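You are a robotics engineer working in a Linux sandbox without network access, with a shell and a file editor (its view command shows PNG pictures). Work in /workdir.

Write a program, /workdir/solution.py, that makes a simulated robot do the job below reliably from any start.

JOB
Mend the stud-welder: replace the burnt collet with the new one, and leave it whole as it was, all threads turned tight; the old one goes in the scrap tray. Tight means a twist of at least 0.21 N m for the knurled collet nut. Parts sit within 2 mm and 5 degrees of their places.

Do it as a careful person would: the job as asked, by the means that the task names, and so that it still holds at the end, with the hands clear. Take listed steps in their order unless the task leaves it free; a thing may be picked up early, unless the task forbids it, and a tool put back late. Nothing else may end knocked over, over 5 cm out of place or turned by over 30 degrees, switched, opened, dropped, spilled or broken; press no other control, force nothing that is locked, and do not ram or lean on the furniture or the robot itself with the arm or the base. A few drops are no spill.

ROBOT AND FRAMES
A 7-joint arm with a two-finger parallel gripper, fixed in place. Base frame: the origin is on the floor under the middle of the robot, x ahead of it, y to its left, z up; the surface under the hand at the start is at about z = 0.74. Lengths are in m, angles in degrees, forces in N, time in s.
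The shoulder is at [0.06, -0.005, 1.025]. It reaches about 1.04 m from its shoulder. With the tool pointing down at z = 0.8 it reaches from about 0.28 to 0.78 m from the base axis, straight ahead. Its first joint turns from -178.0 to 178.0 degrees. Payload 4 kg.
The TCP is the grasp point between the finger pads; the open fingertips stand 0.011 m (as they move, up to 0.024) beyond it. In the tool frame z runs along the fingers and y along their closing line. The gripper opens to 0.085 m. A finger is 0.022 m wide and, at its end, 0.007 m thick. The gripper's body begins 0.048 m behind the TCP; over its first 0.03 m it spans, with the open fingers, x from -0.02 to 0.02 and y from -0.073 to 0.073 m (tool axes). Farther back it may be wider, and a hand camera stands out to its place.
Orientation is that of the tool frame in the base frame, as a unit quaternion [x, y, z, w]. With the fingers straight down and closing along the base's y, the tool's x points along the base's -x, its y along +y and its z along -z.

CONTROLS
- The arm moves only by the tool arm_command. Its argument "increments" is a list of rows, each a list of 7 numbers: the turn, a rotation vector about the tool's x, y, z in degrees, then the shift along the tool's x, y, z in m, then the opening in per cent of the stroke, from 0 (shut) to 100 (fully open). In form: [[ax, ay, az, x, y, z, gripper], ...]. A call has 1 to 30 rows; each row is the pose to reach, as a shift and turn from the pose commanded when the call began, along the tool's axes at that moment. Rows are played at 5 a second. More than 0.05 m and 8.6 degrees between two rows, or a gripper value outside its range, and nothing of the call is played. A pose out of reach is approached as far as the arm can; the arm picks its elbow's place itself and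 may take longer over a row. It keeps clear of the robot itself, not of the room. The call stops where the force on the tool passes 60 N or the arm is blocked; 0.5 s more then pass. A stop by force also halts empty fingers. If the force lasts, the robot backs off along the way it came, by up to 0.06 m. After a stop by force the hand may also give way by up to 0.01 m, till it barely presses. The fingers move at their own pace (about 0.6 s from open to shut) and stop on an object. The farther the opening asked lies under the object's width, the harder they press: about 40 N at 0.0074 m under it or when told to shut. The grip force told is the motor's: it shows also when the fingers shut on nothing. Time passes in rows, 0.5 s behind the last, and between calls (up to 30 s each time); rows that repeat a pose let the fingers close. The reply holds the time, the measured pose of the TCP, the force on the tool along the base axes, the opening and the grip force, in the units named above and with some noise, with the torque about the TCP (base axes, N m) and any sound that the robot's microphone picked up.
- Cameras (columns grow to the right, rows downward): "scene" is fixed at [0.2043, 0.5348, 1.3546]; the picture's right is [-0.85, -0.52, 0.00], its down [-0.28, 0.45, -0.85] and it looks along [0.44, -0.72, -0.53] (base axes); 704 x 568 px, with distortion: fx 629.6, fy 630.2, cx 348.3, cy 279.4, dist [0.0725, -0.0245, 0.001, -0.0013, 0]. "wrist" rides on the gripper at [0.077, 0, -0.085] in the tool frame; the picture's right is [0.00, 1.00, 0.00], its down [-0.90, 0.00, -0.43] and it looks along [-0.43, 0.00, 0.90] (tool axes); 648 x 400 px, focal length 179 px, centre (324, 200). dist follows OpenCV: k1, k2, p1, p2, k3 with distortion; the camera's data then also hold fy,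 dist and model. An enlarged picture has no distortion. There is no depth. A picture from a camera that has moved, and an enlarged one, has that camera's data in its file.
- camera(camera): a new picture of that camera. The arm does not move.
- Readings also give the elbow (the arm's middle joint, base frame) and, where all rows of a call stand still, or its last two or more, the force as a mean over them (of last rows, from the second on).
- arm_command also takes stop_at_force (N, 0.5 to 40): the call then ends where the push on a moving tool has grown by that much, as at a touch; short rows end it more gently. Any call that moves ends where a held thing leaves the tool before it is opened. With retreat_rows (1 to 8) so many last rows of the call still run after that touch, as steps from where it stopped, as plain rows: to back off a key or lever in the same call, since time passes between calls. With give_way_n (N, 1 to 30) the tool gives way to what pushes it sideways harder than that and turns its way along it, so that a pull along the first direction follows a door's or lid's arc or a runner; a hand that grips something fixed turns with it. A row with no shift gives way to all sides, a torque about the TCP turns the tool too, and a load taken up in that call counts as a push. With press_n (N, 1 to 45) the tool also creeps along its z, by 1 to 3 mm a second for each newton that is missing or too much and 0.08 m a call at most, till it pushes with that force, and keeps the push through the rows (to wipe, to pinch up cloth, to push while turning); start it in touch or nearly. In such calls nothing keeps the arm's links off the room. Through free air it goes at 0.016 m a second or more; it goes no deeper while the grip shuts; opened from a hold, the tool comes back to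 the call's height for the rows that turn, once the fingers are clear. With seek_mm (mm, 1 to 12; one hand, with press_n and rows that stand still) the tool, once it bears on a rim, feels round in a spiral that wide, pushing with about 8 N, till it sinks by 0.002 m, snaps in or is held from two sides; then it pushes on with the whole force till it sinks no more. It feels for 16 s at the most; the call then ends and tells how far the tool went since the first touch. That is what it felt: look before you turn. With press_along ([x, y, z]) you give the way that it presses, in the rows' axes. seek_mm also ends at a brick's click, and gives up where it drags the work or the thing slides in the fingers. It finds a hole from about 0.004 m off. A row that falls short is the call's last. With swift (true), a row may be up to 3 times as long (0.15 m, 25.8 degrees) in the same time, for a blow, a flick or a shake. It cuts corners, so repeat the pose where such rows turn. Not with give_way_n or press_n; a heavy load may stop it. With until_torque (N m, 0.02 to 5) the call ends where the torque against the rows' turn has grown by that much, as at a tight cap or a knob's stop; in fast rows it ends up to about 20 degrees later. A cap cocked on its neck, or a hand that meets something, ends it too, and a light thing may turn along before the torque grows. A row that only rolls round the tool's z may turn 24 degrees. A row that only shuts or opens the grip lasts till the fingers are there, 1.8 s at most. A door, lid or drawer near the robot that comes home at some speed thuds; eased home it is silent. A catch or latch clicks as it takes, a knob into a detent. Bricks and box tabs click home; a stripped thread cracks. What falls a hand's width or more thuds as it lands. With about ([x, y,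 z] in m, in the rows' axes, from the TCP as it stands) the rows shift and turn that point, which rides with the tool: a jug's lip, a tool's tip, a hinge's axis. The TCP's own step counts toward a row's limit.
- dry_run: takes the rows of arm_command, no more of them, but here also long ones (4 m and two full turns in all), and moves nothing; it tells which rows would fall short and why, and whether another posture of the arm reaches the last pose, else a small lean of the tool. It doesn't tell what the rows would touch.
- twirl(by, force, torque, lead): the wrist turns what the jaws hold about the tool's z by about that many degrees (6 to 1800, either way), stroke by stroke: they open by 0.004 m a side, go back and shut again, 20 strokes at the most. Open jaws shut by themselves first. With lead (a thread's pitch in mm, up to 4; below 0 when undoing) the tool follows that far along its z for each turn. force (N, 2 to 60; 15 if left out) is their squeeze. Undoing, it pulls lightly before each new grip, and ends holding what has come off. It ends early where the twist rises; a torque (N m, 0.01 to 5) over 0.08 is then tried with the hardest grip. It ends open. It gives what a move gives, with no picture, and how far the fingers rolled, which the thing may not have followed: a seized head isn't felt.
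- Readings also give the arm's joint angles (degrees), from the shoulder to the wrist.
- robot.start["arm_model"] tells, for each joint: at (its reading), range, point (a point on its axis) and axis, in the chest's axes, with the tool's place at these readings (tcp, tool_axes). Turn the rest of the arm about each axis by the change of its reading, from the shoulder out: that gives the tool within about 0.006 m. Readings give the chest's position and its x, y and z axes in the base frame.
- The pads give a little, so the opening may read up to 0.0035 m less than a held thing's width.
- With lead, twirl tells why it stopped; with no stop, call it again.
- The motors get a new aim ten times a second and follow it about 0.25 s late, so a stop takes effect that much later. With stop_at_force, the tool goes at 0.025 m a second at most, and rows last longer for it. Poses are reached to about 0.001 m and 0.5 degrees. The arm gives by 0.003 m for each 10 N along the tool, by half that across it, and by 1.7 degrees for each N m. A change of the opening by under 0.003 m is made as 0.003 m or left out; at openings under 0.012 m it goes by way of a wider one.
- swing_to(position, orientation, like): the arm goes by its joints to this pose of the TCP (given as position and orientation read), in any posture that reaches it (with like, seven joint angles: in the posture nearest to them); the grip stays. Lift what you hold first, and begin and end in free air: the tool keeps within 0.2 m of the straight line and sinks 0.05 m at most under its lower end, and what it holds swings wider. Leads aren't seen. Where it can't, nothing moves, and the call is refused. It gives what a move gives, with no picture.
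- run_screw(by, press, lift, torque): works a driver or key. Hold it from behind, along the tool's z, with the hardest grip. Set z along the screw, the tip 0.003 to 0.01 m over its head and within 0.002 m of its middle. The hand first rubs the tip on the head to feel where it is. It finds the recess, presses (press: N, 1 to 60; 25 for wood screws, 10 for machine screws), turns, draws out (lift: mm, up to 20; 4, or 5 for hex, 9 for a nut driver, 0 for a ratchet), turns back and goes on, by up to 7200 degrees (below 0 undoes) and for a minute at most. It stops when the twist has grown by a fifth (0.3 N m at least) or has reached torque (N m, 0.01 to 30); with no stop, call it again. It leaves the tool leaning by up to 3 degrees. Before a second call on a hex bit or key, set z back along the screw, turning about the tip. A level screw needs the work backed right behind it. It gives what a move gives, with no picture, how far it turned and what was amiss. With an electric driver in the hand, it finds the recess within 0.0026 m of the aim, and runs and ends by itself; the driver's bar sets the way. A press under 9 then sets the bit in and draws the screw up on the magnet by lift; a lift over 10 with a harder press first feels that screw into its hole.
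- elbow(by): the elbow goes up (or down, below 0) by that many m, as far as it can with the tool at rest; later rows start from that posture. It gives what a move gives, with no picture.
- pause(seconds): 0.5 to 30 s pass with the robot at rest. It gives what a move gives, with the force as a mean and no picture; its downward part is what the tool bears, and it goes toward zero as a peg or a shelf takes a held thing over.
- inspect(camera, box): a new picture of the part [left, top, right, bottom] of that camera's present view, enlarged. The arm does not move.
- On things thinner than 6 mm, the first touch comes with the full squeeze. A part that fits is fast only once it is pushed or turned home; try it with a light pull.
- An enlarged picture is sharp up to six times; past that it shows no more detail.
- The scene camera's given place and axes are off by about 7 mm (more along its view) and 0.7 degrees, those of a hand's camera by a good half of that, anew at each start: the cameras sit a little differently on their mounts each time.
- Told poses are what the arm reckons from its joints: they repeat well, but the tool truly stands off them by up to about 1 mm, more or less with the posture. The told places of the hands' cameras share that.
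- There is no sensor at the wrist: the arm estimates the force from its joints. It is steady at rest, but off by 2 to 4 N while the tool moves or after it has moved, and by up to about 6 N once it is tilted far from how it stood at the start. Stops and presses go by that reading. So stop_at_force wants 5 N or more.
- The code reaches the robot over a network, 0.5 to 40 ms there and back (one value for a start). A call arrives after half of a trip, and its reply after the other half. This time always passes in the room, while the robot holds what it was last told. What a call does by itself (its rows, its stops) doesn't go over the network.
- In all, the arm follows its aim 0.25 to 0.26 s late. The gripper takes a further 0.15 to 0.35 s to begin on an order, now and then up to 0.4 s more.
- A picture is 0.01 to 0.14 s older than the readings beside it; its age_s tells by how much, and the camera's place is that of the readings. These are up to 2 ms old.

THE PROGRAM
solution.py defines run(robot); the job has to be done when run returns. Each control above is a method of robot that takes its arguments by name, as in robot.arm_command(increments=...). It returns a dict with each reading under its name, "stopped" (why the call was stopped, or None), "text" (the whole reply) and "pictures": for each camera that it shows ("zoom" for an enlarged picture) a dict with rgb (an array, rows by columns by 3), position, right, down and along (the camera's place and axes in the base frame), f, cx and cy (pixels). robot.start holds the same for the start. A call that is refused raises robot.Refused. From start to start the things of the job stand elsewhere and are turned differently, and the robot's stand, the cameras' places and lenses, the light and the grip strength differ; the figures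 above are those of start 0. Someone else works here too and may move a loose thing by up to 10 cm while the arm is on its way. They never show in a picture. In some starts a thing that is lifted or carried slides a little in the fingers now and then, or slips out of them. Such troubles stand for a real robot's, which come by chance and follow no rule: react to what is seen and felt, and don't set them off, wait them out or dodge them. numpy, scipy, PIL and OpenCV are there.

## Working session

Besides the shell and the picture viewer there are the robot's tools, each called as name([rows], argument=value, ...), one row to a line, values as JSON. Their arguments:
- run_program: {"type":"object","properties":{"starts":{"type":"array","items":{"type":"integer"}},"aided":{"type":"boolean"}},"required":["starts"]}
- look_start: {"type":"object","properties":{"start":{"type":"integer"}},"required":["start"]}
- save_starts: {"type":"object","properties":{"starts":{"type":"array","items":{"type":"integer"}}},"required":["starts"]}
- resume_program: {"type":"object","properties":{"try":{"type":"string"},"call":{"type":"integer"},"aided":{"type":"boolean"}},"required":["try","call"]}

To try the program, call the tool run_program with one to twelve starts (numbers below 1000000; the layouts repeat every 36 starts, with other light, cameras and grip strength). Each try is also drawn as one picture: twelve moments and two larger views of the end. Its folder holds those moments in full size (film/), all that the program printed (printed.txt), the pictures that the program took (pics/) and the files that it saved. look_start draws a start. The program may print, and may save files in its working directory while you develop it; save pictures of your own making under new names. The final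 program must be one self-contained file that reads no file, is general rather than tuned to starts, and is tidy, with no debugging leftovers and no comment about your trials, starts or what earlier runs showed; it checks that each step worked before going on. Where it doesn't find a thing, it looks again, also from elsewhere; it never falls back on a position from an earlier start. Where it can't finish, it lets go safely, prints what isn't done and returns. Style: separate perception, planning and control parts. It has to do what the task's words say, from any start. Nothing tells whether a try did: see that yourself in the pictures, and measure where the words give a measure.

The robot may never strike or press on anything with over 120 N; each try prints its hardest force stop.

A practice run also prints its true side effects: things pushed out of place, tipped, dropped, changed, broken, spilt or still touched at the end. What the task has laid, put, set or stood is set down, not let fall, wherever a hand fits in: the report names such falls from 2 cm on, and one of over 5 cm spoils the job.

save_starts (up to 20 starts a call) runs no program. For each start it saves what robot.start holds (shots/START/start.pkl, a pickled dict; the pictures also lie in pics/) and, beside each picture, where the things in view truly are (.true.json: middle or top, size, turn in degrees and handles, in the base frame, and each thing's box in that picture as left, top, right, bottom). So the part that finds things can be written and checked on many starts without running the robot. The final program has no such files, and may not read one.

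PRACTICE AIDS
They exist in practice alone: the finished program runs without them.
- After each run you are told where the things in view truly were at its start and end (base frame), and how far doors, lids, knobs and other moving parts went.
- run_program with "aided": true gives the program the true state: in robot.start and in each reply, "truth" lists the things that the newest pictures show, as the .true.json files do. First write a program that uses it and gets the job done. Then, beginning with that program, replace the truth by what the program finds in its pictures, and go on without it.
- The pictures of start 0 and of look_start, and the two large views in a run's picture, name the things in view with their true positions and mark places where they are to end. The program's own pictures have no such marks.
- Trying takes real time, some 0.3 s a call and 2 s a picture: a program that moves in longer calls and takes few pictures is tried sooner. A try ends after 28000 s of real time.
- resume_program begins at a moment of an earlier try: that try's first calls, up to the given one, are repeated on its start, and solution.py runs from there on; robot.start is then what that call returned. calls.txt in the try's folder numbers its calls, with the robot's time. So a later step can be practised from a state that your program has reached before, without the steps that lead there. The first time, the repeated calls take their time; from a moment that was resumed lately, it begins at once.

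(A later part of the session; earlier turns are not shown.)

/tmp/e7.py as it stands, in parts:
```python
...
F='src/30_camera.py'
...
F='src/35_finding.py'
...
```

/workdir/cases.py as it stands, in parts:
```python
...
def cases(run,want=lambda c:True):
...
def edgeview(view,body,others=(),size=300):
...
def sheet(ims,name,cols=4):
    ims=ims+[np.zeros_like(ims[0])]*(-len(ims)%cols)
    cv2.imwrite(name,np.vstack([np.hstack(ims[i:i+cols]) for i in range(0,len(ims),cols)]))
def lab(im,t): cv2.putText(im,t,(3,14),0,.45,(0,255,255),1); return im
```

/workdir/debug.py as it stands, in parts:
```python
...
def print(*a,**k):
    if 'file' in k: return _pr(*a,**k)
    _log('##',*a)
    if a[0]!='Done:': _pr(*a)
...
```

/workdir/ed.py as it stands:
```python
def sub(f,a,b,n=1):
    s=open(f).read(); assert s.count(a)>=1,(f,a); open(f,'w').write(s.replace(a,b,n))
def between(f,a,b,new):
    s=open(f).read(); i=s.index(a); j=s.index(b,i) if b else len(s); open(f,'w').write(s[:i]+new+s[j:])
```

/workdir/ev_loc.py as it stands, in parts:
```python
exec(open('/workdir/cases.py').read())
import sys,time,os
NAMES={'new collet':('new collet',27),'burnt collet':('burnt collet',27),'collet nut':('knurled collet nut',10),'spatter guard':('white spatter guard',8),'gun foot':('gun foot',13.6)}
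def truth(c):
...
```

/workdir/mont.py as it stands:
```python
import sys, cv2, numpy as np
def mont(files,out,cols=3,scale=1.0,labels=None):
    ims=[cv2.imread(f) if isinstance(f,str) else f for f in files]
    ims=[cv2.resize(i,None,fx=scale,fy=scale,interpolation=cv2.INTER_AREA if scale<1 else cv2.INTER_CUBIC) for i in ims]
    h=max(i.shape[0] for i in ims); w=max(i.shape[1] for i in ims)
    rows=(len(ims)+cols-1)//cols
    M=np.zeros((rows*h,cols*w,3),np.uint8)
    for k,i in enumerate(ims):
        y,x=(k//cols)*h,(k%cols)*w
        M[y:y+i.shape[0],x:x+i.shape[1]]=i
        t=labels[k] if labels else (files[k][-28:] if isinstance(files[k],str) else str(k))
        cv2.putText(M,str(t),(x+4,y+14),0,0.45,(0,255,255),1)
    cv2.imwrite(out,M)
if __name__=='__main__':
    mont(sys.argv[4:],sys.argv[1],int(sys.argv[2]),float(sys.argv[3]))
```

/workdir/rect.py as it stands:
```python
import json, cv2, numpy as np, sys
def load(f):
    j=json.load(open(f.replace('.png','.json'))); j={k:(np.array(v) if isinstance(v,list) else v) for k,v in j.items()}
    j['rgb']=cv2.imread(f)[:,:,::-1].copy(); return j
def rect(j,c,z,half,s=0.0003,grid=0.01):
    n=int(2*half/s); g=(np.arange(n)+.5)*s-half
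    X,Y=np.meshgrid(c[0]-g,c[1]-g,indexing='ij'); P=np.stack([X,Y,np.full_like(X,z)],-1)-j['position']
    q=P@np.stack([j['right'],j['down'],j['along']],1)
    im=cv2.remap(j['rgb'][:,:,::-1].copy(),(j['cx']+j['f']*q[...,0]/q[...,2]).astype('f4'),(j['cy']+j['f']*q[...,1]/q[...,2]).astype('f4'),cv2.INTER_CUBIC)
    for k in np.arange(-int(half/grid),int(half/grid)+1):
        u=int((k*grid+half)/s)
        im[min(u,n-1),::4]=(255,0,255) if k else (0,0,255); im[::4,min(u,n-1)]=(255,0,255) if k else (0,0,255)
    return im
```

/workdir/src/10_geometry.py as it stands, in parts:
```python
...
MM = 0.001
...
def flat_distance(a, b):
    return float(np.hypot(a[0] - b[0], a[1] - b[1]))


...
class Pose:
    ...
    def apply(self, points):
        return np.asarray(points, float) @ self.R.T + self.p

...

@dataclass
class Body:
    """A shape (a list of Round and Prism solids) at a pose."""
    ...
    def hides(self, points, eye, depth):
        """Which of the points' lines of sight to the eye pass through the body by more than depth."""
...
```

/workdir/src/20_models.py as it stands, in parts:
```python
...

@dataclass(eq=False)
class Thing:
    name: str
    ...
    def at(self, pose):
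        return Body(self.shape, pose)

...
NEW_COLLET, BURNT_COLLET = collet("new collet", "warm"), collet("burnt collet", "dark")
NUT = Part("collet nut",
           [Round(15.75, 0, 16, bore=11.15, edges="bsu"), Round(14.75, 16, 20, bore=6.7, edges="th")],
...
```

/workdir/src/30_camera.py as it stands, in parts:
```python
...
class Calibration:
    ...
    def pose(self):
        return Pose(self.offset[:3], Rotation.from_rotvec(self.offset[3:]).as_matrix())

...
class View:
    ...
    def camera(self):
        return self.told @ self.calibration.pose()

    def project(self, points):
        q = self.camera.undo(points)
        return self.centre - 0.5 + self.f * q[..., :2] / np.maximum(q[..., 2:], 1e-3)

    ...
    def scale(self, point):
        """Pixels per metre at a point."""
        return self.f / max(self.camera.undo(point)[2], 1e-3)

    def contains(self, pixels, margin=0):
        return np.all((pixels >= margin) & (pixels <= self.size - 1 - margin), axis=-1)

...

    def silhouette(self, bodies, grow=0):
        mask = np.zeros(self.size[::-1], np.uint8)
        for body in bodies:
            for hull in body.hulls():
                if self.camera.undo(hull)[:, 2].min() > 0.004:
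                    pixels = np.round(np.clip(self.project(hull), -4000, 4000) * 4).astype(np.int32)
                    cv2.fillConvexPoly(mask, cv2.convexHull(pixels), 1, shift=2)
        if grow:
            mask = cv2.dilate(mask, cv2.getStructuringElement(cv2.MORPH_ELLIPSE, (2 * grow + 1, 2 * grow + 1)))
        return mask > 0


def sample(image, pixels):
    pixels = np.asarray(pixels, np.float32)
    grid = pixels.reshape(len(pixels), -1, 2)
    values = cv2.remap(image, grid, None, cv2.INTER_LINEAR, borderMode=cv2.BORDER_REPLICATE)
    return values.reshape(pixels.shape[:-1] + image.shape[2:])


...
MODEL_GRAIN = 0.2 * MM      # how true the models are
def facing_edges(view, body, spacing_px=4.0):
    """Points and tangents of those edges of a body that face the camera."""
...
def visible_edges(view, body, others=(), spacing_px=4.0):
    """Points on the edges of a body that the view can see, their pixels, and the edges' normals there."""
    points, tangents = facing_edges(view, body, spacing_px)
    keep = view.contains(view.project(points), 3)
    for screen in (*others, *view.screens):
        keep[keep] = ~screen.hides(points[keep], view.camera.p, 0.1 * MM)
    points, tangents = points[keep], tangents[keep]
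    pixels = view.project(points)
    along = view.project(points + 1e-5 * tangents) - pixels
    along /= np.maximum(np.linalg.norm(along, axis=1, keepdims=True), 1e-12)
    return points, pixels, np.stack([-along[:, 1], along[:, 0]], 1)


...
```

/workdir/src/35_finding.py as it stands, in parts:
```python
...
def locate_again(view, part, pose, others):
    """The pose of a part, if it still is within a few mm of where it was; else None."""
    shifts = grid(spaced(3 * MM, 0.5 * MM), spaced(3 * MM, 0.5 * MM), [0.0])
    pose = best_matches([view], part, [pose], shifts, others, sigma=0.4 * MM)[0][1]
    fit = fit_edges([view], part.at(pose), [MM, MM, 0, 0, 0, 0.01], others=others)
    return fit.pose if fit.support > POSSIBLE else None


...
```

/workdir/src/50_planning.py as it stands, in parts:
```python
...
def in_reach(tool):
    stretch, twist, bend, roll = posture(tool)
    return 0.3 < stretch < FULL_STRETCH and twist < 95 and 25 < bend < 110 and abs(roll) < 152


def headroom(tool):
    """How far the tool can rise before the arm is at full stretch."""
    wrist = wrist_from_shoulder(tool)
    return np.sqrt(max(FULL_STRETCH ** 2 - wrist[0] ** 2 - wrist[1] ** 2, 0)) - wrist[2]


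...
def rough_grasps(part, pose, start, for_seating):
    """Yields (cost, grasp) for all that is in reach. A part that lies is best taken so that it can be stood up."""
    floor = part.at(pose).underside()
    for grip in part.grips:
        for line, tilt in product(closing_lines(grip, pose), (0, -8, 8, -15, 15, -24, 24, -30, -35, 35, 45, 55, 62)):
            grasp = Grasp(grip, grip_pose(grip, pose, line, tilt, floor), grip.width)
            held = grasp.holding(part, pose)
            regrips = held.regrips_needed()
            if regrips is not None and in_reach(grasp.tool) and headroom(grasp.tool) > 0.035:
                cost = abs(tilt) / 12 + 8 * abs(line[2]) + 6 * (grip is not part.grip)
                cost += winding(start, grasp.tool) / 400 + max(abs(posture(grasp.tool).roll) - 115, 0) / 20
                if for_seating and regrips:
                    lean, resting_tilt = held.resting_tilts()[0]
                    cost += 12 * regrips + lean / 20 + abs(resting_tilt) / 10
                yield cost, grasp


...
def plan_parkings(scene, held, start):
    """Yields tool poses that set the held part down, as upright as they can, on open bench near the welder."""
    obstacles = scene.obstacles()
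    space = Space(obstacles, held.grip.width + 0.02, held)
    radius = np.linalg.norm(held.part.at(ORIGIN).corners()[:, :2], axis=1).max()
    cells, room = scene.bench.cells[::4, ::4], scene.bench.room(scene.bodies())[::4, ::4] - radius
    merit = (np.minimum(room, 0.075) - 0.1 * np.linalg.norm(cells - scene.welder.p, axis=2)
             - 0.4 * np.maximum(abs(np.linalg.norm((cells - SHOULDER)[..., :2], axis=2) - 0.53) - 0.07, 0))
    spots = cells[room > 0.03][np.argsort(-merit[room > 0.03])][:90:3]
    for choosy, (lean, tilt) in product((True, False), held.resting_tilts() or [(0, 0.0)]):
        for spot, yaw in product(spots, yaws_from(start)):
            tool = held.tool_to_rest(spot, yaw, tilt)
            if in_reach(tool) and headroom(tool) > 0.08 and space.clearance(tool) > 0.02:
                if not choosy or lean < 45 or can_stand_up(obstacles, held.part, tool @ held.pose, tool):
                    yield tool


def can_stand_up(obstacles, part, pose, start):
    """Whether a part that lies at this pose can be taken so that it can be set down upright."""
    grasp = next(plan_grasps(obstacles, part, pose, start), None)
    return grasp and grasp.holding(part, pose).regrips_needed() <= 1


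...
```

```bash
cd /workdir && awk -F'[][]' '{split($2,a," "); if (a[1]>=553 && a[1]<=700) print}' runs/032_start90/log.txt | cut -c1-200 | head -50; echo; awk -F'[][]' '{split($2,a," "); if (a[1]>=392 && a[1]<=400) print}' runs/032_start89/log.txt | cut -c1-300; echo;  awk -F'[][]' '{split($2,a," "); if (a[1]>=211 && a[1]<=271) print}' runs/032_start86/log.txt | cut -c1-200
```

```text
[553  959] @@ DROP new collet from [ 20.3  47.3 151.6]
[560  968] locate new collet 2v near [ 591.  -180.3  855. ] -> sup 0.57 [ 552.8 -145.2  755.2] lean 99.2 yaw 74.9 err [-115.6  -37.8   -0.2] tilt 104 (1.8s)
[564  975] locate new collet 3v near [ 542.7 -180.3  749.2] -> sup 0.58 [ 596.2 -176.4  854.2] lean 160.3 yaw -2.0 err [-72.1 -48.7  77.8] tilt 104 (2.8s)
[567  983] locate new collet 4v near [ 586.2 -183.7  819.4] -> sup 0.55 [ 596.5 -175.6  853.5] lean 157.7 yaw -2.3 err [-72.3 -49.4  77.6] tilt 104 
[578  998] locate new collet 2v near [ 659.3 -139.   777. ] -> sup 0.84 [ 636.9 -137.8  758.1] lean 106.0 yaw 155.9 err [ 1.5 -0.4 -0.3] tilt 104 
[578  998] grasp new collet grip 0 [ 675.7 -131.2  763.8] angles [ 9.8  0.  -0. ] posture [630.4   0.   58.   21.3] open 32
[582 1005] locate_again new collet moved [-0.9 -0.2  0. ] err [ 0.6 -0.7 -0.3] tilt 104 [0.77] 
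[588 1014] locate_in_hand new collet slid [-0.3 -0.4  1.5] turned [-0.5 -2.8  0. ] err [ 0.9 -0.7 -0.2] tilt 95 max 0.77 of 34 
[589 1018] _lower_onto gap 1.3 F [2.1, -0.1, 3.9] off [0.2 0.7 0. ] 
[590 1019] _release [670.1 -11.  765. ] angles [39.7 -8.7  0.1] posture [577.6   8.9  43.3  49.5] 
[599 1028] locate new collet 2v near [668.2 -12.  749.1] -> sup 0.77 [640.9 -34.8 751.3] lean 96.6 yaw 161.9 err [ 1.4 -0.5  0.2] tilt 96 
[599 1028] grasp new collet grip 1 [661.1 -17.8 767.1] angles [40.1 30.   0. ] posture [724.8  16.5 104.9  33.9] open 38
[599 1028] grasp new collet grip 0 [672.1  -8.5 764.9] angles [40.1  0.   0. ] posture [614.1   0.   55.3  40.4] open 32
[603 1038] locate_again new collet moved [0.  0.3 0. ] err [ 1.5 -0.2  0.2] tilt 96 [0.77] 
[608 1044] locate_in_hand new collet slid [-0.  -0.3  0.2] turned [-0.1 -0.7  0. ] err [1.3 0.3 0.2] tilt 97 max 0.77 of 30 
[609 1048] _lower_onto gap 0.4 F [1.9, 0.4, 3.1] off [ 0.9 -0.4  0. ] 
[610 1050] _release [671.5 -10.1 764.3] angles [40.2  0.3 -0. ] posture [614.4   0.2  55.5  40.5] 
[619 1060] locate new collet 2v near [668.8 -13.3 747.7] -> sup 0.77 [640.6 -36.2 751.7] lean 97.1 yaw 163.7 err [1.  0.1 0.4] tilt 96 
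[619 1060] grasp new collet grip 1 [660.7 -19.2 767.2] angles [40.3 30.   0. ] posture [723.8  16.5 104.3  34. ] open 38
[619 1060] grasp new collet grip 0 [671.6  -9.9 764.9] angles [40.3  0.   0. ] posture [613.6   0.   55.2  40.8] open 32
[623 1069] locate_again new collet moved [0.4 0.3 0. ] err [1.4 0.4 0.4] tilt 96 [0.71] 
[628 1075] locate_in_hand new collet slid [-0.  -0.4  0.3] turned [-0.1 -0.7 -0. ] err [1.  1.3 0.7] tilt 96 max 0.77 of 30 
[629 1079] _lower_onto gap 0.0 F [2.4, 0.1, 3.2] off [0.7 0.5 0. ] 
[630 1080] _release [671.2 -10.3 764.7] angles [40.2 -0.1 -0. ] posture [612.6   0.   55.   40.8] 
[638 1089] locate new collet 2v near [668.4 -12.2 747.3] -> sup 0.77 [639.8 -36.8 751.5] lean 96.9 yaw 162.8 err [1.3 0.6 0.2] tilt 96 
[638 1089] grasp new collet grip 1 [659.9 -19.7 767.2] angles [40.3 30.   0. ] posture [723.1  16.5 104.   33.9] open 38
[638 1089] grasp new collet grip 0 [670.9 -10.5 764.9] angles [40.3  0.   0. ] posture [612.9   0.   55.1  40.8] open 32
[642 1099] locate_again new collet moved [ 0.2 -0.1  0. ] err [1.4 0.4 0.2] tilt 96 [0.76] 
[647 1105] locate_in_hand new collet slid [-0.   0.3  0.9] turned [-0.1 -0.7 -0. ] err [ 1.4  0.2 -0.5] tilt 96 max 0.78 of 30 
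[648 1109] _lower_onto gap -1.0 F [3.1, 1.8, 2.0] off [ 0.5 -0.2  0. ] 
[649 1110] _release [671.7 -10.5 764.7] angles [40.2  0.1 -0.2] posture [613.3   0.3  55.1  40.5] 
[657 1119] locate new collet 2v near [668.7 -13.5 746.4] -> sup 0.76 [640.7 -36.9 751.4] lean 97.0 yaw 163.2 err [1.2 0.4 0.1] tilt 96 
[657 1119] grasp new collet grip 1 [660.9 -19.9 767. ] angles [40.2 30.   0. ] posture [724.1  16.5 104.5  34. ] open 38
[657 1119] grasp new collet grip 0 [671.8 -10.6 764.7] angles [40.2  0.   0. ] posture [613.8   0.   55.3  40.7] open 32
[661 1129] locate_again new collet moved [-0.2 -0.2  0. ] err [1.  0.3 0.1] tilt 96 [0.76] 
[666 1135] locate_in_hand new collet slid [-0.   0.4  0.4] turned [-0.2 -0.9 -0. ] err [ 1.4 -0.4 -0.1] tilt 96 max 0.82 of 30 
[667 1139] _lower_onto gap -0.3 F [1.1, 0.0, 2.6] off [ 0.2 -0.4  0. ] 
[668 1140] _release [671.1 -11.  764.5] angles [40.1  0.1  0.1] posture [613.9   0.1  55.4  40.8] 
[669 1141] ## Trying again, as the new collet won't stand upright
[676 1151] locate new collet 2v near [668.4 -13.7 747.1] -> sup 0.78 [640.1 -37.2 751.1] lean 96.9 yaw 162.3 err [ 0.5  0.1 -0.1] tilt 96 
[676 1151] grasp new collet grip 1 [660.2 -20.2 766.8] angles [40.2 30.   0. ] posture [723.4  16.5 104.1  33.9] open 38
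[676 1151] grasp new collet grip 0 [671.1 -10.9 764.5] angles [40.2  0.   0. ] posture [613.1   0.   55.1  40.8] open 32
[680 1160] locate_again new collet moved [-0.3 -0.2  0. ] err [ 0.3 -0.1 -0.1] tilt 96 [0.8] 
[685 1167] locate_in_hand new collet slid [-0.  -0.3  0.5] turned [-0.1 -0.7 -0. ] err [ 0.7  0.7 -0.6] tilt 96 max 0.84 of 30 
[686 1171] _lower_onto gap -0.8 F [3.4, -1.5, 2.4] off [ 0.7 -0.4  0. ] 
[687 1172] _release [671.7 -10.8 764.3] angles [40.   0.2 -0.2] posture [613.8   0.3  55.2  40.2] 
[695 1181] locate new collet 2v near [668.4 -13.3 746.5] -> sup 0.77 [640.6 -37.  751.6] lean 97.1 yaw 162.7 err [1.1 0.2 0.3] tilt 96 
[695 1181] grasp new collet grip 1 [660.8 -20.1 767.2] angles [40.1 30.   0. ] posture [724.2  16.5 104.6  34. ] open 38
[695 1181] grasp new collet grip 0 [671.8 -10.8 764.9] angles [40.1  0.   0. ] posture [613.8   0.   55.3  40.6] open 32
[699 1191] locate_again new collet moved [0.  0.4 0. ] err [1.2 0.6 0.3] tilt 96 [0.73] 

[392  671] @@ OK new collet calls 71
[394  675]    stop stopped in row 6: the held thing left the tool; the commanded pose is now the measured one
[395  677] @@ DROP new collet from [-90.9   0.6  59.7]
[396  679] ## While backing off, the arm fell short (out of reach)

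[211  374] @@ DROP new collet from [-126.9 -138.7   60.2]
[223  388] locate new collet 2v near [ 455.9 -286.4  777. ] -> sup 0.83 [ 481.2 -272.3  752.1] lean 97.8 yaw -39.8 err [-0.  -0.3  0.4] tilt 97 (1.0s)
[223  388] grasp new collet grip 0 [ 442.9 -286.   764.8] angles [19.8  0.   0. ] posture [477.5   0.   35.8  56.1] open 19
[227  396] locate_again new collet moved [-0.   0.3  0. ] err [ 0.  -0.1  0.4] tilt 97 [0.79] 
[233  405] locate_in_hand new collet slid [-0.2 -0.1  0. ] turned [-0.  -0.1  0. ] err [-0.3 -0.7  0.7] tilt 96 max 0.74 of 30 
[234  409] _lower_onto gap -0.0 F [0.4, 1.0, 0.4] off [-0.1 -0.5  0. ] 
[235  410] _release [ 387.7 -349.1  765. ] angles [34.8  0.5  0. ] posture [478.3   0.8  36.   80.3] 
[244  420] locate new collet 2v near [ 391.1 -346.7  747.2] -> sup 0.75 [ 423.8 -330.   751.5] lean 97.3 yaw 30.0 err [ 0.1 -1.2  0.1] tilt 97 (1.6s)
[244  420] grasp new collet grip 1 [ 401.5 -344.   766.9] angles [-148.   30.   -0.] posture [470.6  46.3  43.5 -46.5] open 38
[248  430] locate_again new collet moved [0.1 0.8 0. ] err [ 0.2 -0.4  0.1] tilt 97 [0.72] 
[252  441]    roll estimate off by 38 [-109.6, 56.4, -64.8, 90.0, -5.3, 59.1, 93.8]
[255  446] locate_in_hand new collet slid [ 0.3  0.  -0.5] turned [-0.  -1.7  0. ] err [-0.6 -0.6  0.5] tilt 1 max 0.70 of 33 
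[256  450] _lower_onto gap 0.5 F [-0.7, 1.4, 0.8] off [-0.2  0.1  0. ] 
[257  451] _release [ 390.9 -356.4  765. ] angles [ 61.7 -67.3   0.3] posture [650.2  42.5 100.3 148.8] 
[265  459] locate new collet 2v near [ 399.1 -341.1  777.7] -> sup 0.89 [ 399.5 -340.5  740. ] lean 0.0 yaw 62.4 err [-0.5 -0.5  0. ] tilt 0 
[265  459] grasp new collet grip 0 [ 399.5 -340.5  794. ] angles [62.4  0.   0. ] posture [483.7   0.   40.1 107.1] open 32
[269  467] locate_again new collet moved [0.1 0.3 0. ] err [-0.4 -0.2  0. ] tilt 0 [0.87] 
[271  471] @@ OK new collet calls 59
```

```bash
cd /workdir && cat > /tmp/e4.py <<'EOF'
from ed import *
f='src/50_planning.py'
sub(f,"if regrips is not None and in_reach(grasp.tool) and headroom(grasp.tool) > 0.035:","if regrips is not None and in_reach(grasp.tool) and in_reach(grasp.hover):")
sub(f,"""                if not choosy or lean < 45 or can_stand_up(obstacles, held.part, tool @ held.pose, tool):
                    yield tool
""","""                if not choosy or lean < 45:
                    yield tool
                elif flat_distance(spot, start.p) > 0.05 and can_stand_up(obstacles, held.part, tool @ held.pose, tool):
                    yield tool
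""")
EOF
python3 /tmp/e4.py; grep -n "headroom" src/*.py;  awk -F'[][]' '{split($2,a," "); if (a[1]>=372 && a[1]<=425) print}' runs/032_start88/log.txt | cut -c1-200; echo;  awk -F'[][]' '{split($2,a," "); if (a[1]>=368 && a[1]<=420) print}' runs/032_start91/log.txt | cut -c1-200; grep -h "(\([1-9][0-9]\)\.[0-9]s)" runs/032*/log.txt | wc -l
```

```text
src/50_planning.py:158:def headroom(tool):
src/50_planning.py:244:    ceiling = [tool.p[2] + headroom(tool) for tool in line]
src/50_planning.py:386:            if in_reach(tool) and headroom(tool) > 0.08 and space.clearance(tool) > 0.02:
src/50_planning.py:405:        if in_reach(tool) and headroom(tool) > 0.05 and space.clearance(tool.shifted(0.012 * UP)) > 0.008:
src/60_control.py:66:        self.move(self.aim.shifted(float(np.clip(headroom(self.aim), 0, by)) * UP), step=step)
[372  661] @@ DROP new collet from [-12.2 -14.3 123.9]
[380  673] locate new collet 2v near [ 639.9 -229.8  855. ] -> sup 0.57 [ 639.9 -230.   814. ] lean 0.0 yaw -0.0 err [33.9 27.  66. ] tilt 22 (2.2s)
[383  678] locate new collet 3v near [ 639.9 -230.   851. ] -> sup 0.56 [ 646.  -225.4  853.3] lean 156.8 yaw -3.1 err [31.5 25.1 53.5] tilt 22 (3.5s)
[386  687] locate new collet 4v near [ 634.4 -234.2  819.3] -> sup 0.53 [ 645.9 -225.6  853.3] lean 157.2 yaw -3.1 err [31.5 25.2 53.4] tilt 22 
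[399  706] locate new collet 2v near [ 605.9 -256.6  777. ] -> sup 0.70 [ 599.  -260.5  750. ] lean 15.4 yaw -1.4 err [-0.6 -0.1  1.1] tilt 22 (3.0s)
[403  712] locate new collet 3v near [ 607.7 -255.8  785.7] -> sup 0.73 [ 598.1 -260.7  750.4] lean 17.6 yaw -1.7 err [-0.6  0.   1.1] tilt 22 (4.2s)
[406  721] locate new collet 4v near [ 608.1 -255.6  785.7] -> sup 0.70 [ 597.6 -260.9  750.1] lean 19.4 yaw -2.0 err [-0.4  0.1  0.5] tilt 22 (5.8s)
[406  721] grasp new collet grip 0 [ 602.  -258.8  800.6] angles [26.3 -8.   0. ] posture [578.4   8.7  48.6  60.3] open 32
[411  753] locate_again new collet moved None  [0.0] 
[411  753] ## Trying again, as the new collet is no longer where it was
[419  763] locate new collet 2v near [ 639.9 -229.8  855. ] -> sup 0.59 [ 589.6 -217.6  750.6] lean 94.7 yaw 90.3 err [-17.   12.5 -26.6] tilt 22 (2.2s)
[422  769] locate new collet 3v near [ 588.7 -254.5  747.5] -> sup 0.47 [ 600.2 -220.5  760.2] lean 105.0 yaw 75.1 err [-12.4  11.3 -21.8] tilt 22 (3.3s)
[425  777] locate new collet 4v near [ 591.1 -255.   750.7] -> sup 0.53 [ 588.9 -218.4  747.7] lean 90.6 yaw 177.3 err [-17.1  11.6 -27.6] tilt 22 (3.0s)

[368  655] @@ DROP new collet from [-72.3  22.2  77.1]
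[376  664] locate new collet 2v near [ 589.8 -280.1  855. ] -> sup 0.50 [ 546.9 -287.4  757.6] lean 109.4 yaw -39.9 err [  15.2 -173.8    0.6] tilt 97 (2.0s)
[379  670] locate new collet 3v near [ 537.7 -253.7  745.3] -> sup 0.54 [ 539.3 -237.3  750.9] lean 95.7 yaw 90.1 err [  13.8 -175.2    0.2] tilt 97 (2.4s)
[382  677] locate new collet 4v near [ 538.6 -274.1  747.2] -> sup 0.54 [ 539.  -237.3  748.2] lean 91.8 yaw 92.3 err [  13.6 -175.3   -0.7] tilt 97 
[392  689] locate new collet 2v near [ 529.1 -108.   777. ] -> sup 0.81 [534.7 -64.6 752. ] lean 97.2 yaw 8.4 err [-0.6 -0.3  0.7] tilt 97 
[392  689] grasp new collet grip 2 [517.5 -87.6 766. ] angles [-22.6   0.    7.2] posture [460.6  13.1  33.2   3.3] open 61
[396  702] ## Trying again, as the fingers met something on their way to the new collet
[408  717] locate new collet 2v near [530.5 -90.2 777. ] -> sup 0.78 [535.1 -64.5 751.1] lean 96.2 yaw 0.1 err [-0.5 -0.2  0.2] tilt 97 (1.8s)
[408  717] grasp new collet grip 0 [ 515.3 -110.4  765.5] angles [ 66.7 -45.    0. ] posture [481.   54.5  56.5 150.3] open 19
[411  730]    roll estimate off by 55 [-75.9, 71.0, -59.8, 96.1, 16.5, 46.2, 92.0]
[414  737] locate_again new collet moved [-0.5  0.1  0. ] err [-0.8 -0.2  0.2] tilt 97 [0.76] 
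[419  745] locate_in_hand new collet slid [ 0.2 -0.3  1.4] turned [0.1 0.3 0. ] err [-0.3 -0.1 -1.6] tilt 98 max 0.65 of 29 
[420  749] _lower_onto gap -1.4 F [-1.3, 0.1, 1.6] off [-0.1  0.   0. ] 
0
```

```bash
cd /workdir && cat > supdist.py <<'EOF'
import re,glob,sys,numpy as np,collections
T=collections.defaultdict(list);F=collections.defaultdict(list)
for f in sorted(sum([glob.glob(f'runs/{r}_*/log.txt') for r in sys.argv[1:]],[])):
    L=[l for l in open(f)]
    rows=[]
    for l in L:
        m=re.match(r'\[\s*(\d+)\s+\d+\] locate (.*?) (\d)v .*sup ([\d.]+) .*lean ([\d.]+).*err \[(.*?)\] tilt (\d+)',l)
        if m: rows.append((int(m[1]),m[2],int(m[3]),float(m[4]),np.linalg.norm(np.array(m[6].split(),float)),abs(float(m[5])-int(m[7]))))
    for i,r in enumerate(rows):
        if i+1<len(rows) and rows[i+1][2]==r[2]+1 and rows[i+1][1]==r[1]: continue
        (T if r[4]<5 and r[5]<20 else F)[r[1]].append((r[3],f[5:-8],r[0],round(r[4]),round(r[5])))
for p in T:
    print(p,len(T[p]),'true lowest',[x[:3] for x in sorted(T[p])[:5]]); print('   false highest',sorted(F[p])[::-1][:5])
EOF
python3 supdist.py 028 029 031 032
```

```text
new collet 114 true lowest [(0.66, '032_start86', 586), (0.7, '032_start86', 386), (0.7, '032_start88', 406), (0.72, '032_start86', 315), (0.74, '032_start91', 336)]
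   false highest [(0.57, '032_start90', 199, 160, 61), (0.55, '032_start90', 567, 117, 54), (0.55, '032_start90', 488, 109, 5), (0.55, '032_start89', 335, 162, 61), (0.55, '032_start88', 312, 156, 60)]
gun foot 88 true lowest [(0.76, '028_start74', 357), (0.76, '031_start74', 87), (0.76, '031_start74', 151), (0.76, '031_start74', 215), (0.77, '028_start74', 125)]
   false highest [(0.38, '028_start73', 319, 13, 34), (0.15, '028_start73', 109, 224, 0)]
spatter guard 23 true lowest [(0.65, '028_start75', 237), (0.79, '028_start75', 208), (0.84, '028_start75', 259), (0.87, '028_start75', 91), (0.88, '028_start75', 301)]
   false highest [(0.45, '028_start84', 174, 1014, 93), (0.45, '028_start77', 311, 953, 89), (0.45, '028_start75', 114, 212, 92), (0.44, '028_start78', 134, 1109, 76), (0.43, '028_start84', 375, 930, 82)]
burnt collet 18 true lowest [(0.77, '032_start87', 283), (0.77, '032_start87', 347), (0.8, '032_start87', 264), (0.82, '032_start87', 220), (0.82, '032_start87', 393)]
   false highest [(0.32, '032_start87', 383, 145, 97), (0.29, '032_start87', 433, 135, 4)]
```

```bash
cd /workdir && cat dev.py | head -30; cat > ev_bor.py <<'EOF'
exec(open('cases.py').read())
import sys
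from scipy.spatial import cKDTree
N={'new collet':('new collet',27),'burnt collet':('burnt collet',27),'collet nut':('knurled collet nut',10),'spatter guard':('white spatter guard',8),'gun foot':('gun foot',13.6)}
def borrowed(views,body,others):
    out=[]
    for v in views:
        _,px,n=visible_edges(v,body,others)
        for o in others[:0]: pass
        E=[visible_edges(v,o,[x for x in others if x is not o],2.0) for o in others if np.linalg.norm(o.pose.p-body.pose.p)<.2]
        if not E or not len(px): continue
        P=np.vstack([e[1] for e in E]); M=np.vstack([e[2] for e in E])
        if not len(P): continue
        d,i=cKDTree(P).query(px)
        out+=list((d<0.6*MM*v.scale(body.pose.p)+1)&(abs((M[i]*n).sum(1))>.9))
    return np.mean(out) if out else 0
R=[];ims=[]
for run in sys.argv[1:]:
    for c in cases(run,lambda c:c['kind']=='locate' and c['result'] and c['support']>.47):
        n,h=N[c['part'].name]; t=[t for t in c['truth'] if t['name']==n]
        e=np.linalg.norm(c['result'].apply([0,0,h*MM])-t[0]['centre'])*1000 if t else 999
        b=borrowed(c['views'],c['part'].at(c['result']),c['others'])
        R.append((e<5,c['part'].name,round(c['support'],2),round(b,2),run,c['n']))
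        if e>5 and c['support']>.53: ims+=[lab(edgeview(v,c['part'].at(c['result']),c['others'],250),'%d %.2f b%.2f'%(c['n'],c['support'],b)) for v in c['views'][:2]]
print('false',[(r[2],r[3]) for r in R if not r[0]]); print('true',sorted([(r[3],r[2],r[1]) for r in R if r[0]])[::-1][:12])
sheet(ims[:24],'v/false.png',6)
EOF
rm -f v/*; OMP_NUM_THREADS=1 python3 ev_bor.py 032_start88 032_start90 032_start91 032_start89 027_start41
```

```text
import glob, json, cv2, numpy as np
from rect import load
from mont import mont
def src(*pat):
    fs=sorted(f for p in pat for f in glob.glob(f'/workdir/src/{p}*.py'))
    return ''.join(open(f).read() for f in fs)
def overlay(g,view,bodies,others=(),crop=None,zoom=1):
    im=view.rgb[:,:,::-1].astype(np.uint8).copy(); im=cv2.resize(im,None,fx=zoom,fy=zoom,interpolation=cv2.INTER_CUBIC)
    for b in bodies:
        p,px,n=g['visible_edges'](view,b,others)
        for u in px: cv2.circle(im,tuple(np.round((u+.5)*zoom-.5).astype(int)),0 if zoom==1 else 1,(255,0,255),-1)
    return im
np.set_printoptions(precision=2,suppress=True,linewidth=200)
false [(np.float64(0.59), np.float64(0.43)), (np.float64(0.57), np.float64(0.54)), (np.float64(0.55), np.float64(0.51)), (np.float64(0.57), np.float64(0.35)), (np.float64(0.56), np.float64(0.55)), (np.float64(0.53), np.float64(0.51)), (np.float64(0.59), np.float64(0.44)), (np.float64(0.53), np.float64(0.45)), (np.float64(0.5), np.float64(0.07)), (np.float64(0.47), np.float64(0.19)), (np.float64(0.5), np.float64(0.06)), (np.float64(0.62), np.float64(0.56)), (np.float64(0.57), np.float64(0.51)), (np.float64(0.48), np.float64(0.03)), (np.float64(0.63), np.float64(0.6)), (np.float64(0.58), np.float64(0.35)), (np.float64(0.54), np.float64(0.41)), (np.float64(0.52), np.float64(0.41)), (np.float64(0.57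), np.float64(0.5)), (np.float64(0.55), np.float64(0.48)), (np.float64(0.57), np.float64(0.1)), (np.float64(0.58), np.float64(0.59)), (np.float64(0.55), np.float64(0.51)), (np.float64(0.58), np.float64(0.61)), (np.float64(0.53), np.float64(0.56)), (np.float64(0.53), np.float64(0.55)), (np.float64(0.53), np.float64(0.5)), (np.float64(0.48), np.float64(0.39)), (np.float64(0.5), np.float64(0.19)), (np.float64(0.54), np.float64(0.45)), (np.float64(0.54), np.float64(0.43)), (np.float64(0.6), np.float64(0.6)), (np.float64(0.58), np.float64(0.56)), (np.float64(0.53), np.float64(0.53)), (np.float64(0.64), np.float64(0.65)), (np.float64(0.55), np.float64(0.52)), (np.float64(0.54), np.float64(0.47)), (np.float64(0.67), np.float64(0.65)), (np.float64(0.56), np.float64(0.52)), (np.float64(0.54), np.float64(0.49)), (np.float64(0.63), np.float64(0.55)), (np.float64(0.57), np.float64(0.55)), (np.float64(0.55), np.float64(0.5)), (np.float64(0.65), np.float64(0.49)), (np.float64(0.56), np.float64(0.5)), (np.float64(0.48), np.float64(0.54))]
true [(np.float64(0.32), 0.8, 'new collet'), (np.float64(0.08), 0.81, 'spatter guard'), (np.float64(0.06), 0.91, 'gun foot'), (np.float64(0.05), np.float64(0.91), 'new collet'), (np.float64(0.04), 0.76, 'collet nut'), (np.float64(0.03), np.float64(0.84), 'new collet'), (np.float64(0.01), np.float64(0.88), 'new collet'), (np.float64(0.01), np.float64(0.7), 'new collet'), (np.float64(0.01), np.float64(0.7), 'new collet'), (np.float64(0.01), np.float64(0.66), 'new collet'), (0, np.float64(0.93), 'new collet'), (0, np.float64(0.93), 'burnt collet')]
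```

View /workdir/v/false.png

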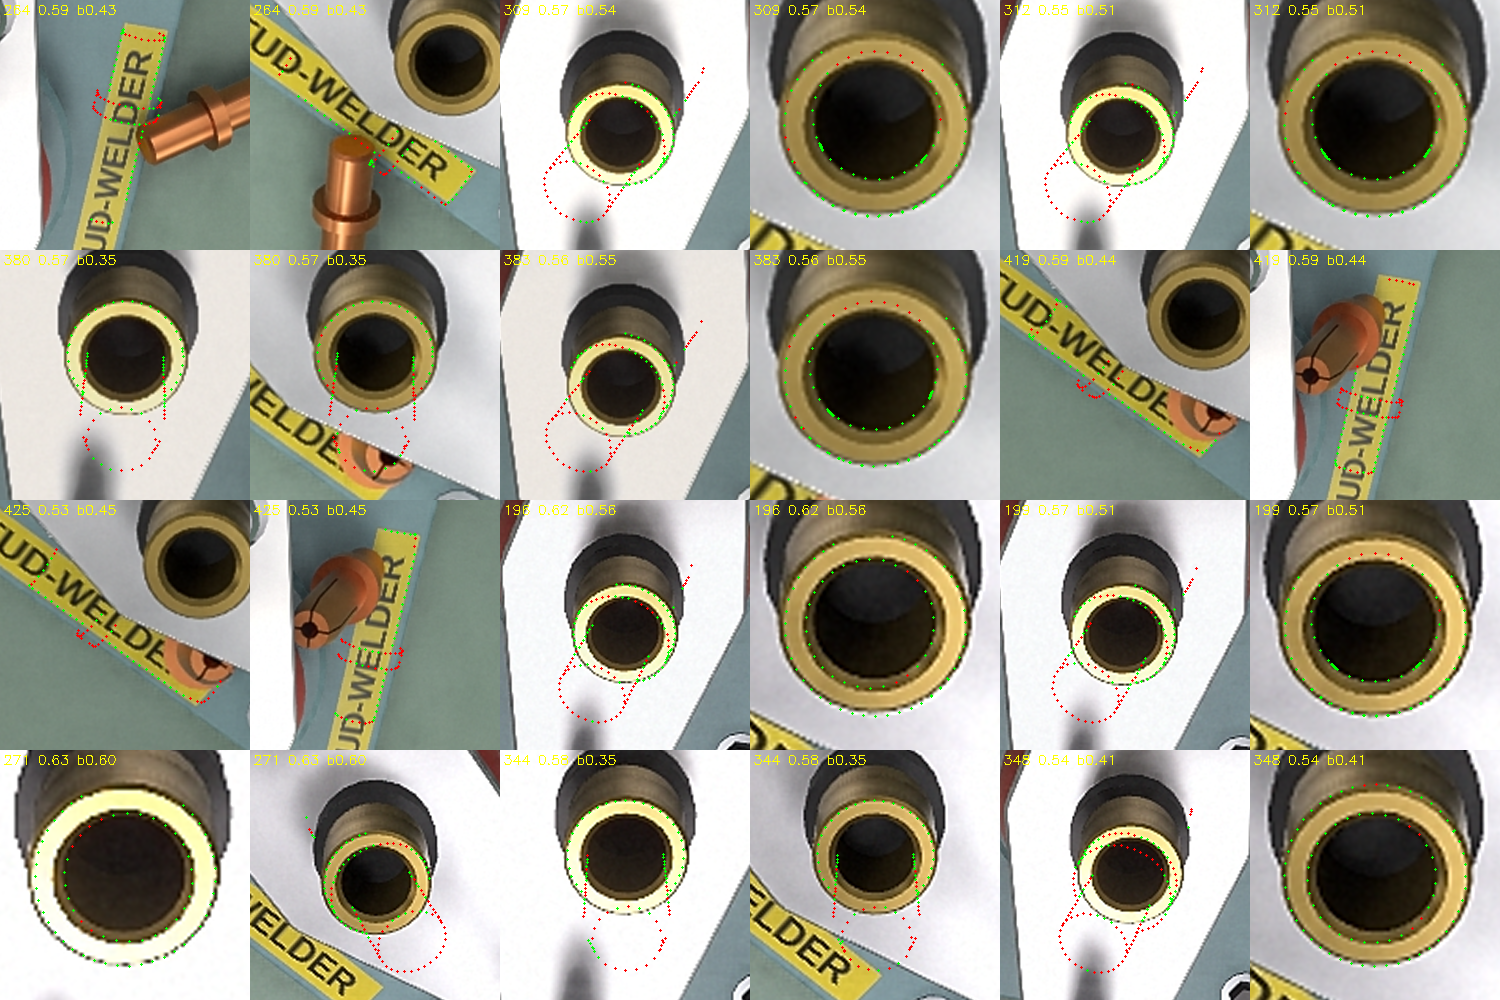

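```bash
cd /workdir && cp -r src /tmp/src_before_edges && cat ev_loc.py && cat > /tmp/e5.py <<'EOF'
from ed import *
sub('src/10_geometry.py',"@dataclass\nclass Body:","@dataclass(eq=False)\nclass Body:")
f='src/30_camera.py'
sub(f,"""    def silhouette(self, bodies, grow=0):""","""    def edges_of(self, bodies):
        \"\"\"1 along the edges that these bodies show, 0 elsewhere.\"\"\"
        if ("edges", *bodies) not in self._cache:
            mask = np.zeros(self.size[::-1], np.uint8)
            for body in bodies:
                if self.silhouette([body]).any():
                    points, _ = facing_edges(self, body, spacing_px=2.0)
                    for other in set(bodies) - {body}:
                        points = points[~other.hides(points, self.camera.p, 0.1 * MM)]
                    radius = int(1.5 + 2 * MODEL_GRAIN * self.scale(body.pose.p))
                    for pixel in np.round(self.project(points)).astype(int).tolist():
                        cv2.circle(mask, pixel, radius, 1, -1)
            self._cache["edges", *bodies] = mask
        return self._cache["edges", *bodies]

    def silhouette(self, bodies, grow=0):""")
sub(f,'''    """Points on the edges of a body that the view can see, their pixels, and the edges' normals there."""
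    points, tangents = facing_edges(view, body, spacing_px)
    keep = view.contains(view.project(points), 3)
''','''    """Points on the edges of a body that the view can see and tell from those of others, their pixels, and the
    edges' normals there."""
    points, tangents = facing_edges(view, body, spacing_px)
    pixels = view.project(points)
    keep = view.contains(pixels, 3) & (sample(view.edges_of(others), pixels)[:, 0] == 0)
''')
sub(f,"(sample(view.edges_of(others), pixels)[:, 0] == 0)","(sample(view.edges_of(others), pixels) == 0)")
f='src/35_finding.py'
sub(f,'''    """The pose of a part, if it still is within a few mm of where it was; else None."""
''','''    """The pose of a part, unless the view shows that it is no longer within a few mm of where it was."""
    if len(visible_edges(view, part.at(pose), others)[0]) < 30:
        return pose
''')
EOF
python3 /tmp/e5.py; python3 --version
```

```text
exec(open('/workdir/cases.py').read())
import sys,time,os
NAMES={'new collet':('new collet',27),'burnt collet':('burnt collet',27),'collet nut':('knurled collet nut',10),'spatter guard':('white spatter guard',8),'gun foot':('gun foot',13.6)}
def truth(c):
    n,h=NAMES[c['part'].name]
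    return next((t for t in c['truth'] or [] if t['name']==n),None),h
if __name__=='__main__':
  for run in sys.argv[1:]:
    for c in cases(run,lambda c:c['kind']=='locate' and any(w in c['part'] for w in os.environ.get('P',' ').split(','))):
        if c['kind']!='locate' or len(c['views'])<2: continue
        t,h=truth(c); there=t and flat_distance(t['centre'],c['near'])<0.06
        if os.environ.get('T') and not there: continue
        t0=time.time(); fit=locate(c['views'],c['part'],c['near'],c['others'],[c['pose']] if c['pose'] else [c['welder'].shifted(c['part'].seat*UP)]*(flat_distance(c['near'],c['welder'].p)<.04))
        err=np.linalg.norm(fit.pose.apply([0,0,h*MM])-t['centre'])*1000 if t and fit.pose else 999
        print(run,c['n'],len(c['views']),c['part'].name.replace(' ','_'),'there' if there else 'absent','good' if err<3 and abs(fit.pose.lean-t['tilt'])<6 else 'bad','%.2f'%fit.support,'err %.1f'%err,'lean',fit.pose and round(fit.pose.lean),t and t['tilt'],'%.1fs'%(time.time()-t0),flush=True)
Python 3.13.15
```

```bash
cd /workdir && export OMP_NUM_THREADS=1; (timeout 560 python3 ev_loc.py 032_start88 032_start91 027_start40 027_start42 > /tmp/a.txt 2>&1 &) ; timeout 560 python3 ev_loc.py 032_start90 028_start75 027_start1 027_start41 032_start87 > /tmp/b.txt 2>&1; sleep 5; cat /tmp/a.txt /tmp/b.txt > /tmp/all.txt; wc -l /tmp/all.txt; echo good lowest; grep " good " /tmp/all.txt | sort -k7 -n | head -14; echo bad highest; grep " bad " /tmp/all.txt | sort -k7 -nr | head -12; echo missed; grep "there bad" /tmp/all.txt | head -30; grep -v "^0" /tmp/all.txt | head
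```

```text
93 /tmp/all.txt
good lowest
032_start90 540 2 new_collet there good 0.66 err 0.9 lean 0 0 1.9s
032_start88 406 4 new_collet there good 0.69 err 1.0 lean 17 22 4.2s
032_start88 440 4 new_collet there good 0.69 err 0.5 lean 20 22 4.0s
032_start88 403 3 new_collet there good 0.74 err 1.2 lean 17 22 3.2s
032_start90 519 2 new_collet there good 0.75 err 1.0 lean 97 96 0.1s
032_start90 305 2 new_collet there good 0.76 err 1.2 lean 97 96 0.1s
032_start90 423 2 new_collet there good 0.76 err 1.6 lean 96 97 1.1s
032_start90 657 2 new_collet there good 0.76 err 1.3 lean 97 96 0.1s
032_start90 714 2 new_collet there good 0.76 err 1.1 lean 97 96 0.1s
032_start90 790 2 new_collet there good 0.76 err 0.9 lean 97 96 0.1s
032_start90 599 2 new_collet there good 0.77 err 1.5 lean 97 96 0.1s
032_start90 619 2 new_collet there good 0.77 err 1.1 lean 97 96 0.1s
032_start90 638 2 new_collet there good 0.77 err 1.4 lean 97 96 0.1s
032_start90 695 2 new_collet there good 0.77 err 1.2 lean 97 96 0.1s
bad highest
032_start88 264 2 new_collet absent bad 0.80 err 14.8 lean 79 101 0.7s
032_start88 419 2 new_collet there bad 0.72 err 4.3 lean 25 22 2.0s
032_start88 399 2 new_collet there bad 0.72 err 1.6 lean 15 22 2.3s
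032_start88 434 2 new_collet there bad 0.67 err 5.1 lean 20 22 2.2s
032_start88 422 3 new_collet there bad 0.61 err 1.7 lean 14 22 2.8s
032_start88 380 2 new_collet there bad 0.57 err 4.1 lean 19 22 1.8s
032_start88 437 3 new_collet there bad 0.56 err 1.2 lean 12 22 3.4s
032_start90 480 2 new_collet absent bad 0.49 err 130.4 lean 163 97 1.9s
032_start88 383 3 new_collet there bad 0.49 err 5.8 lean 29 22 2.9s
032_start90 267 2 new_collet absent bad 0.47 err 116.7 lean 96 97 1.7s
032_start88 425 4 new_collet there bad 0.41 err 24.2 lean 71 22 2.6s
032_start90 192 2 new_collet absent bad 0.36 err 162.1 lean 0 97 1.6s
missed
032_start88 380 2 new_collet there bad 0.57 err 4.1 lean 19 22 1.8s
032_start88 383 3 new_collet there bad 0.49 err 5.8 lean 29 22 2.9s
032_start88 386 4 new_collet there bad 0.21 err 70.2 lean 0 22 0.3s
032_start88 399 2 new_collet there bad 0.72 err 1.6 lean 15 22 2.3s
032_start88 419 2 new_collet there bad 0.72 err 4.3 lean 25 22 2.0s
032_start88 422 3 new_collet there bad 0.61 err 1.7 lean 14 22 2.8s
032_start88 425 4 new_collet there bad 0.41 err 24.2 lean 71 22 2.6s
032_start88 434 2 new_collet there bad 0.67 err 5.1 lean 20 22 2.2s
032_start88 437 3 new_collet there bad 0.56 err 1.2 lean 12 22 3.4s
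Traceback (most recent call last):
  File "/workdir/ev_loc.py", line 13, in <module>
    t0=time.time(); fit=locate(c['views'],c['part'],c['near'],c['others'],[c['pose']] if c['pose'] else [c['welder'].shifted(c['part'].seat*UP)]*(flat_distance(c['near'],c['welder'].p)<.04))
                        ~~~~~~^^^^^^^^^^^^^^^^^^^^^^^^^^^^^^^^^^^^^^^^^^^^^^^^^^^^^^^^^^^^^^^^^^^^^^^^^^^^^^^^^^^^^^^^^^^^^^^^^^^^^^^^^^^^^^^^^^^^^^^^^^^^^^^^^^^^^^^^^^^^^^^^^^^^^^^^^^^^^^^^
  File "<string>", line 857, in locate
  File "<string>", line 851, in best_of
  File "<string>", line 839, in right_way_up
  File "<string>", line 839, in <lambda>
  File "<string>", line 819, in evidence
  File "<string>", line 569, in visible_edges
```

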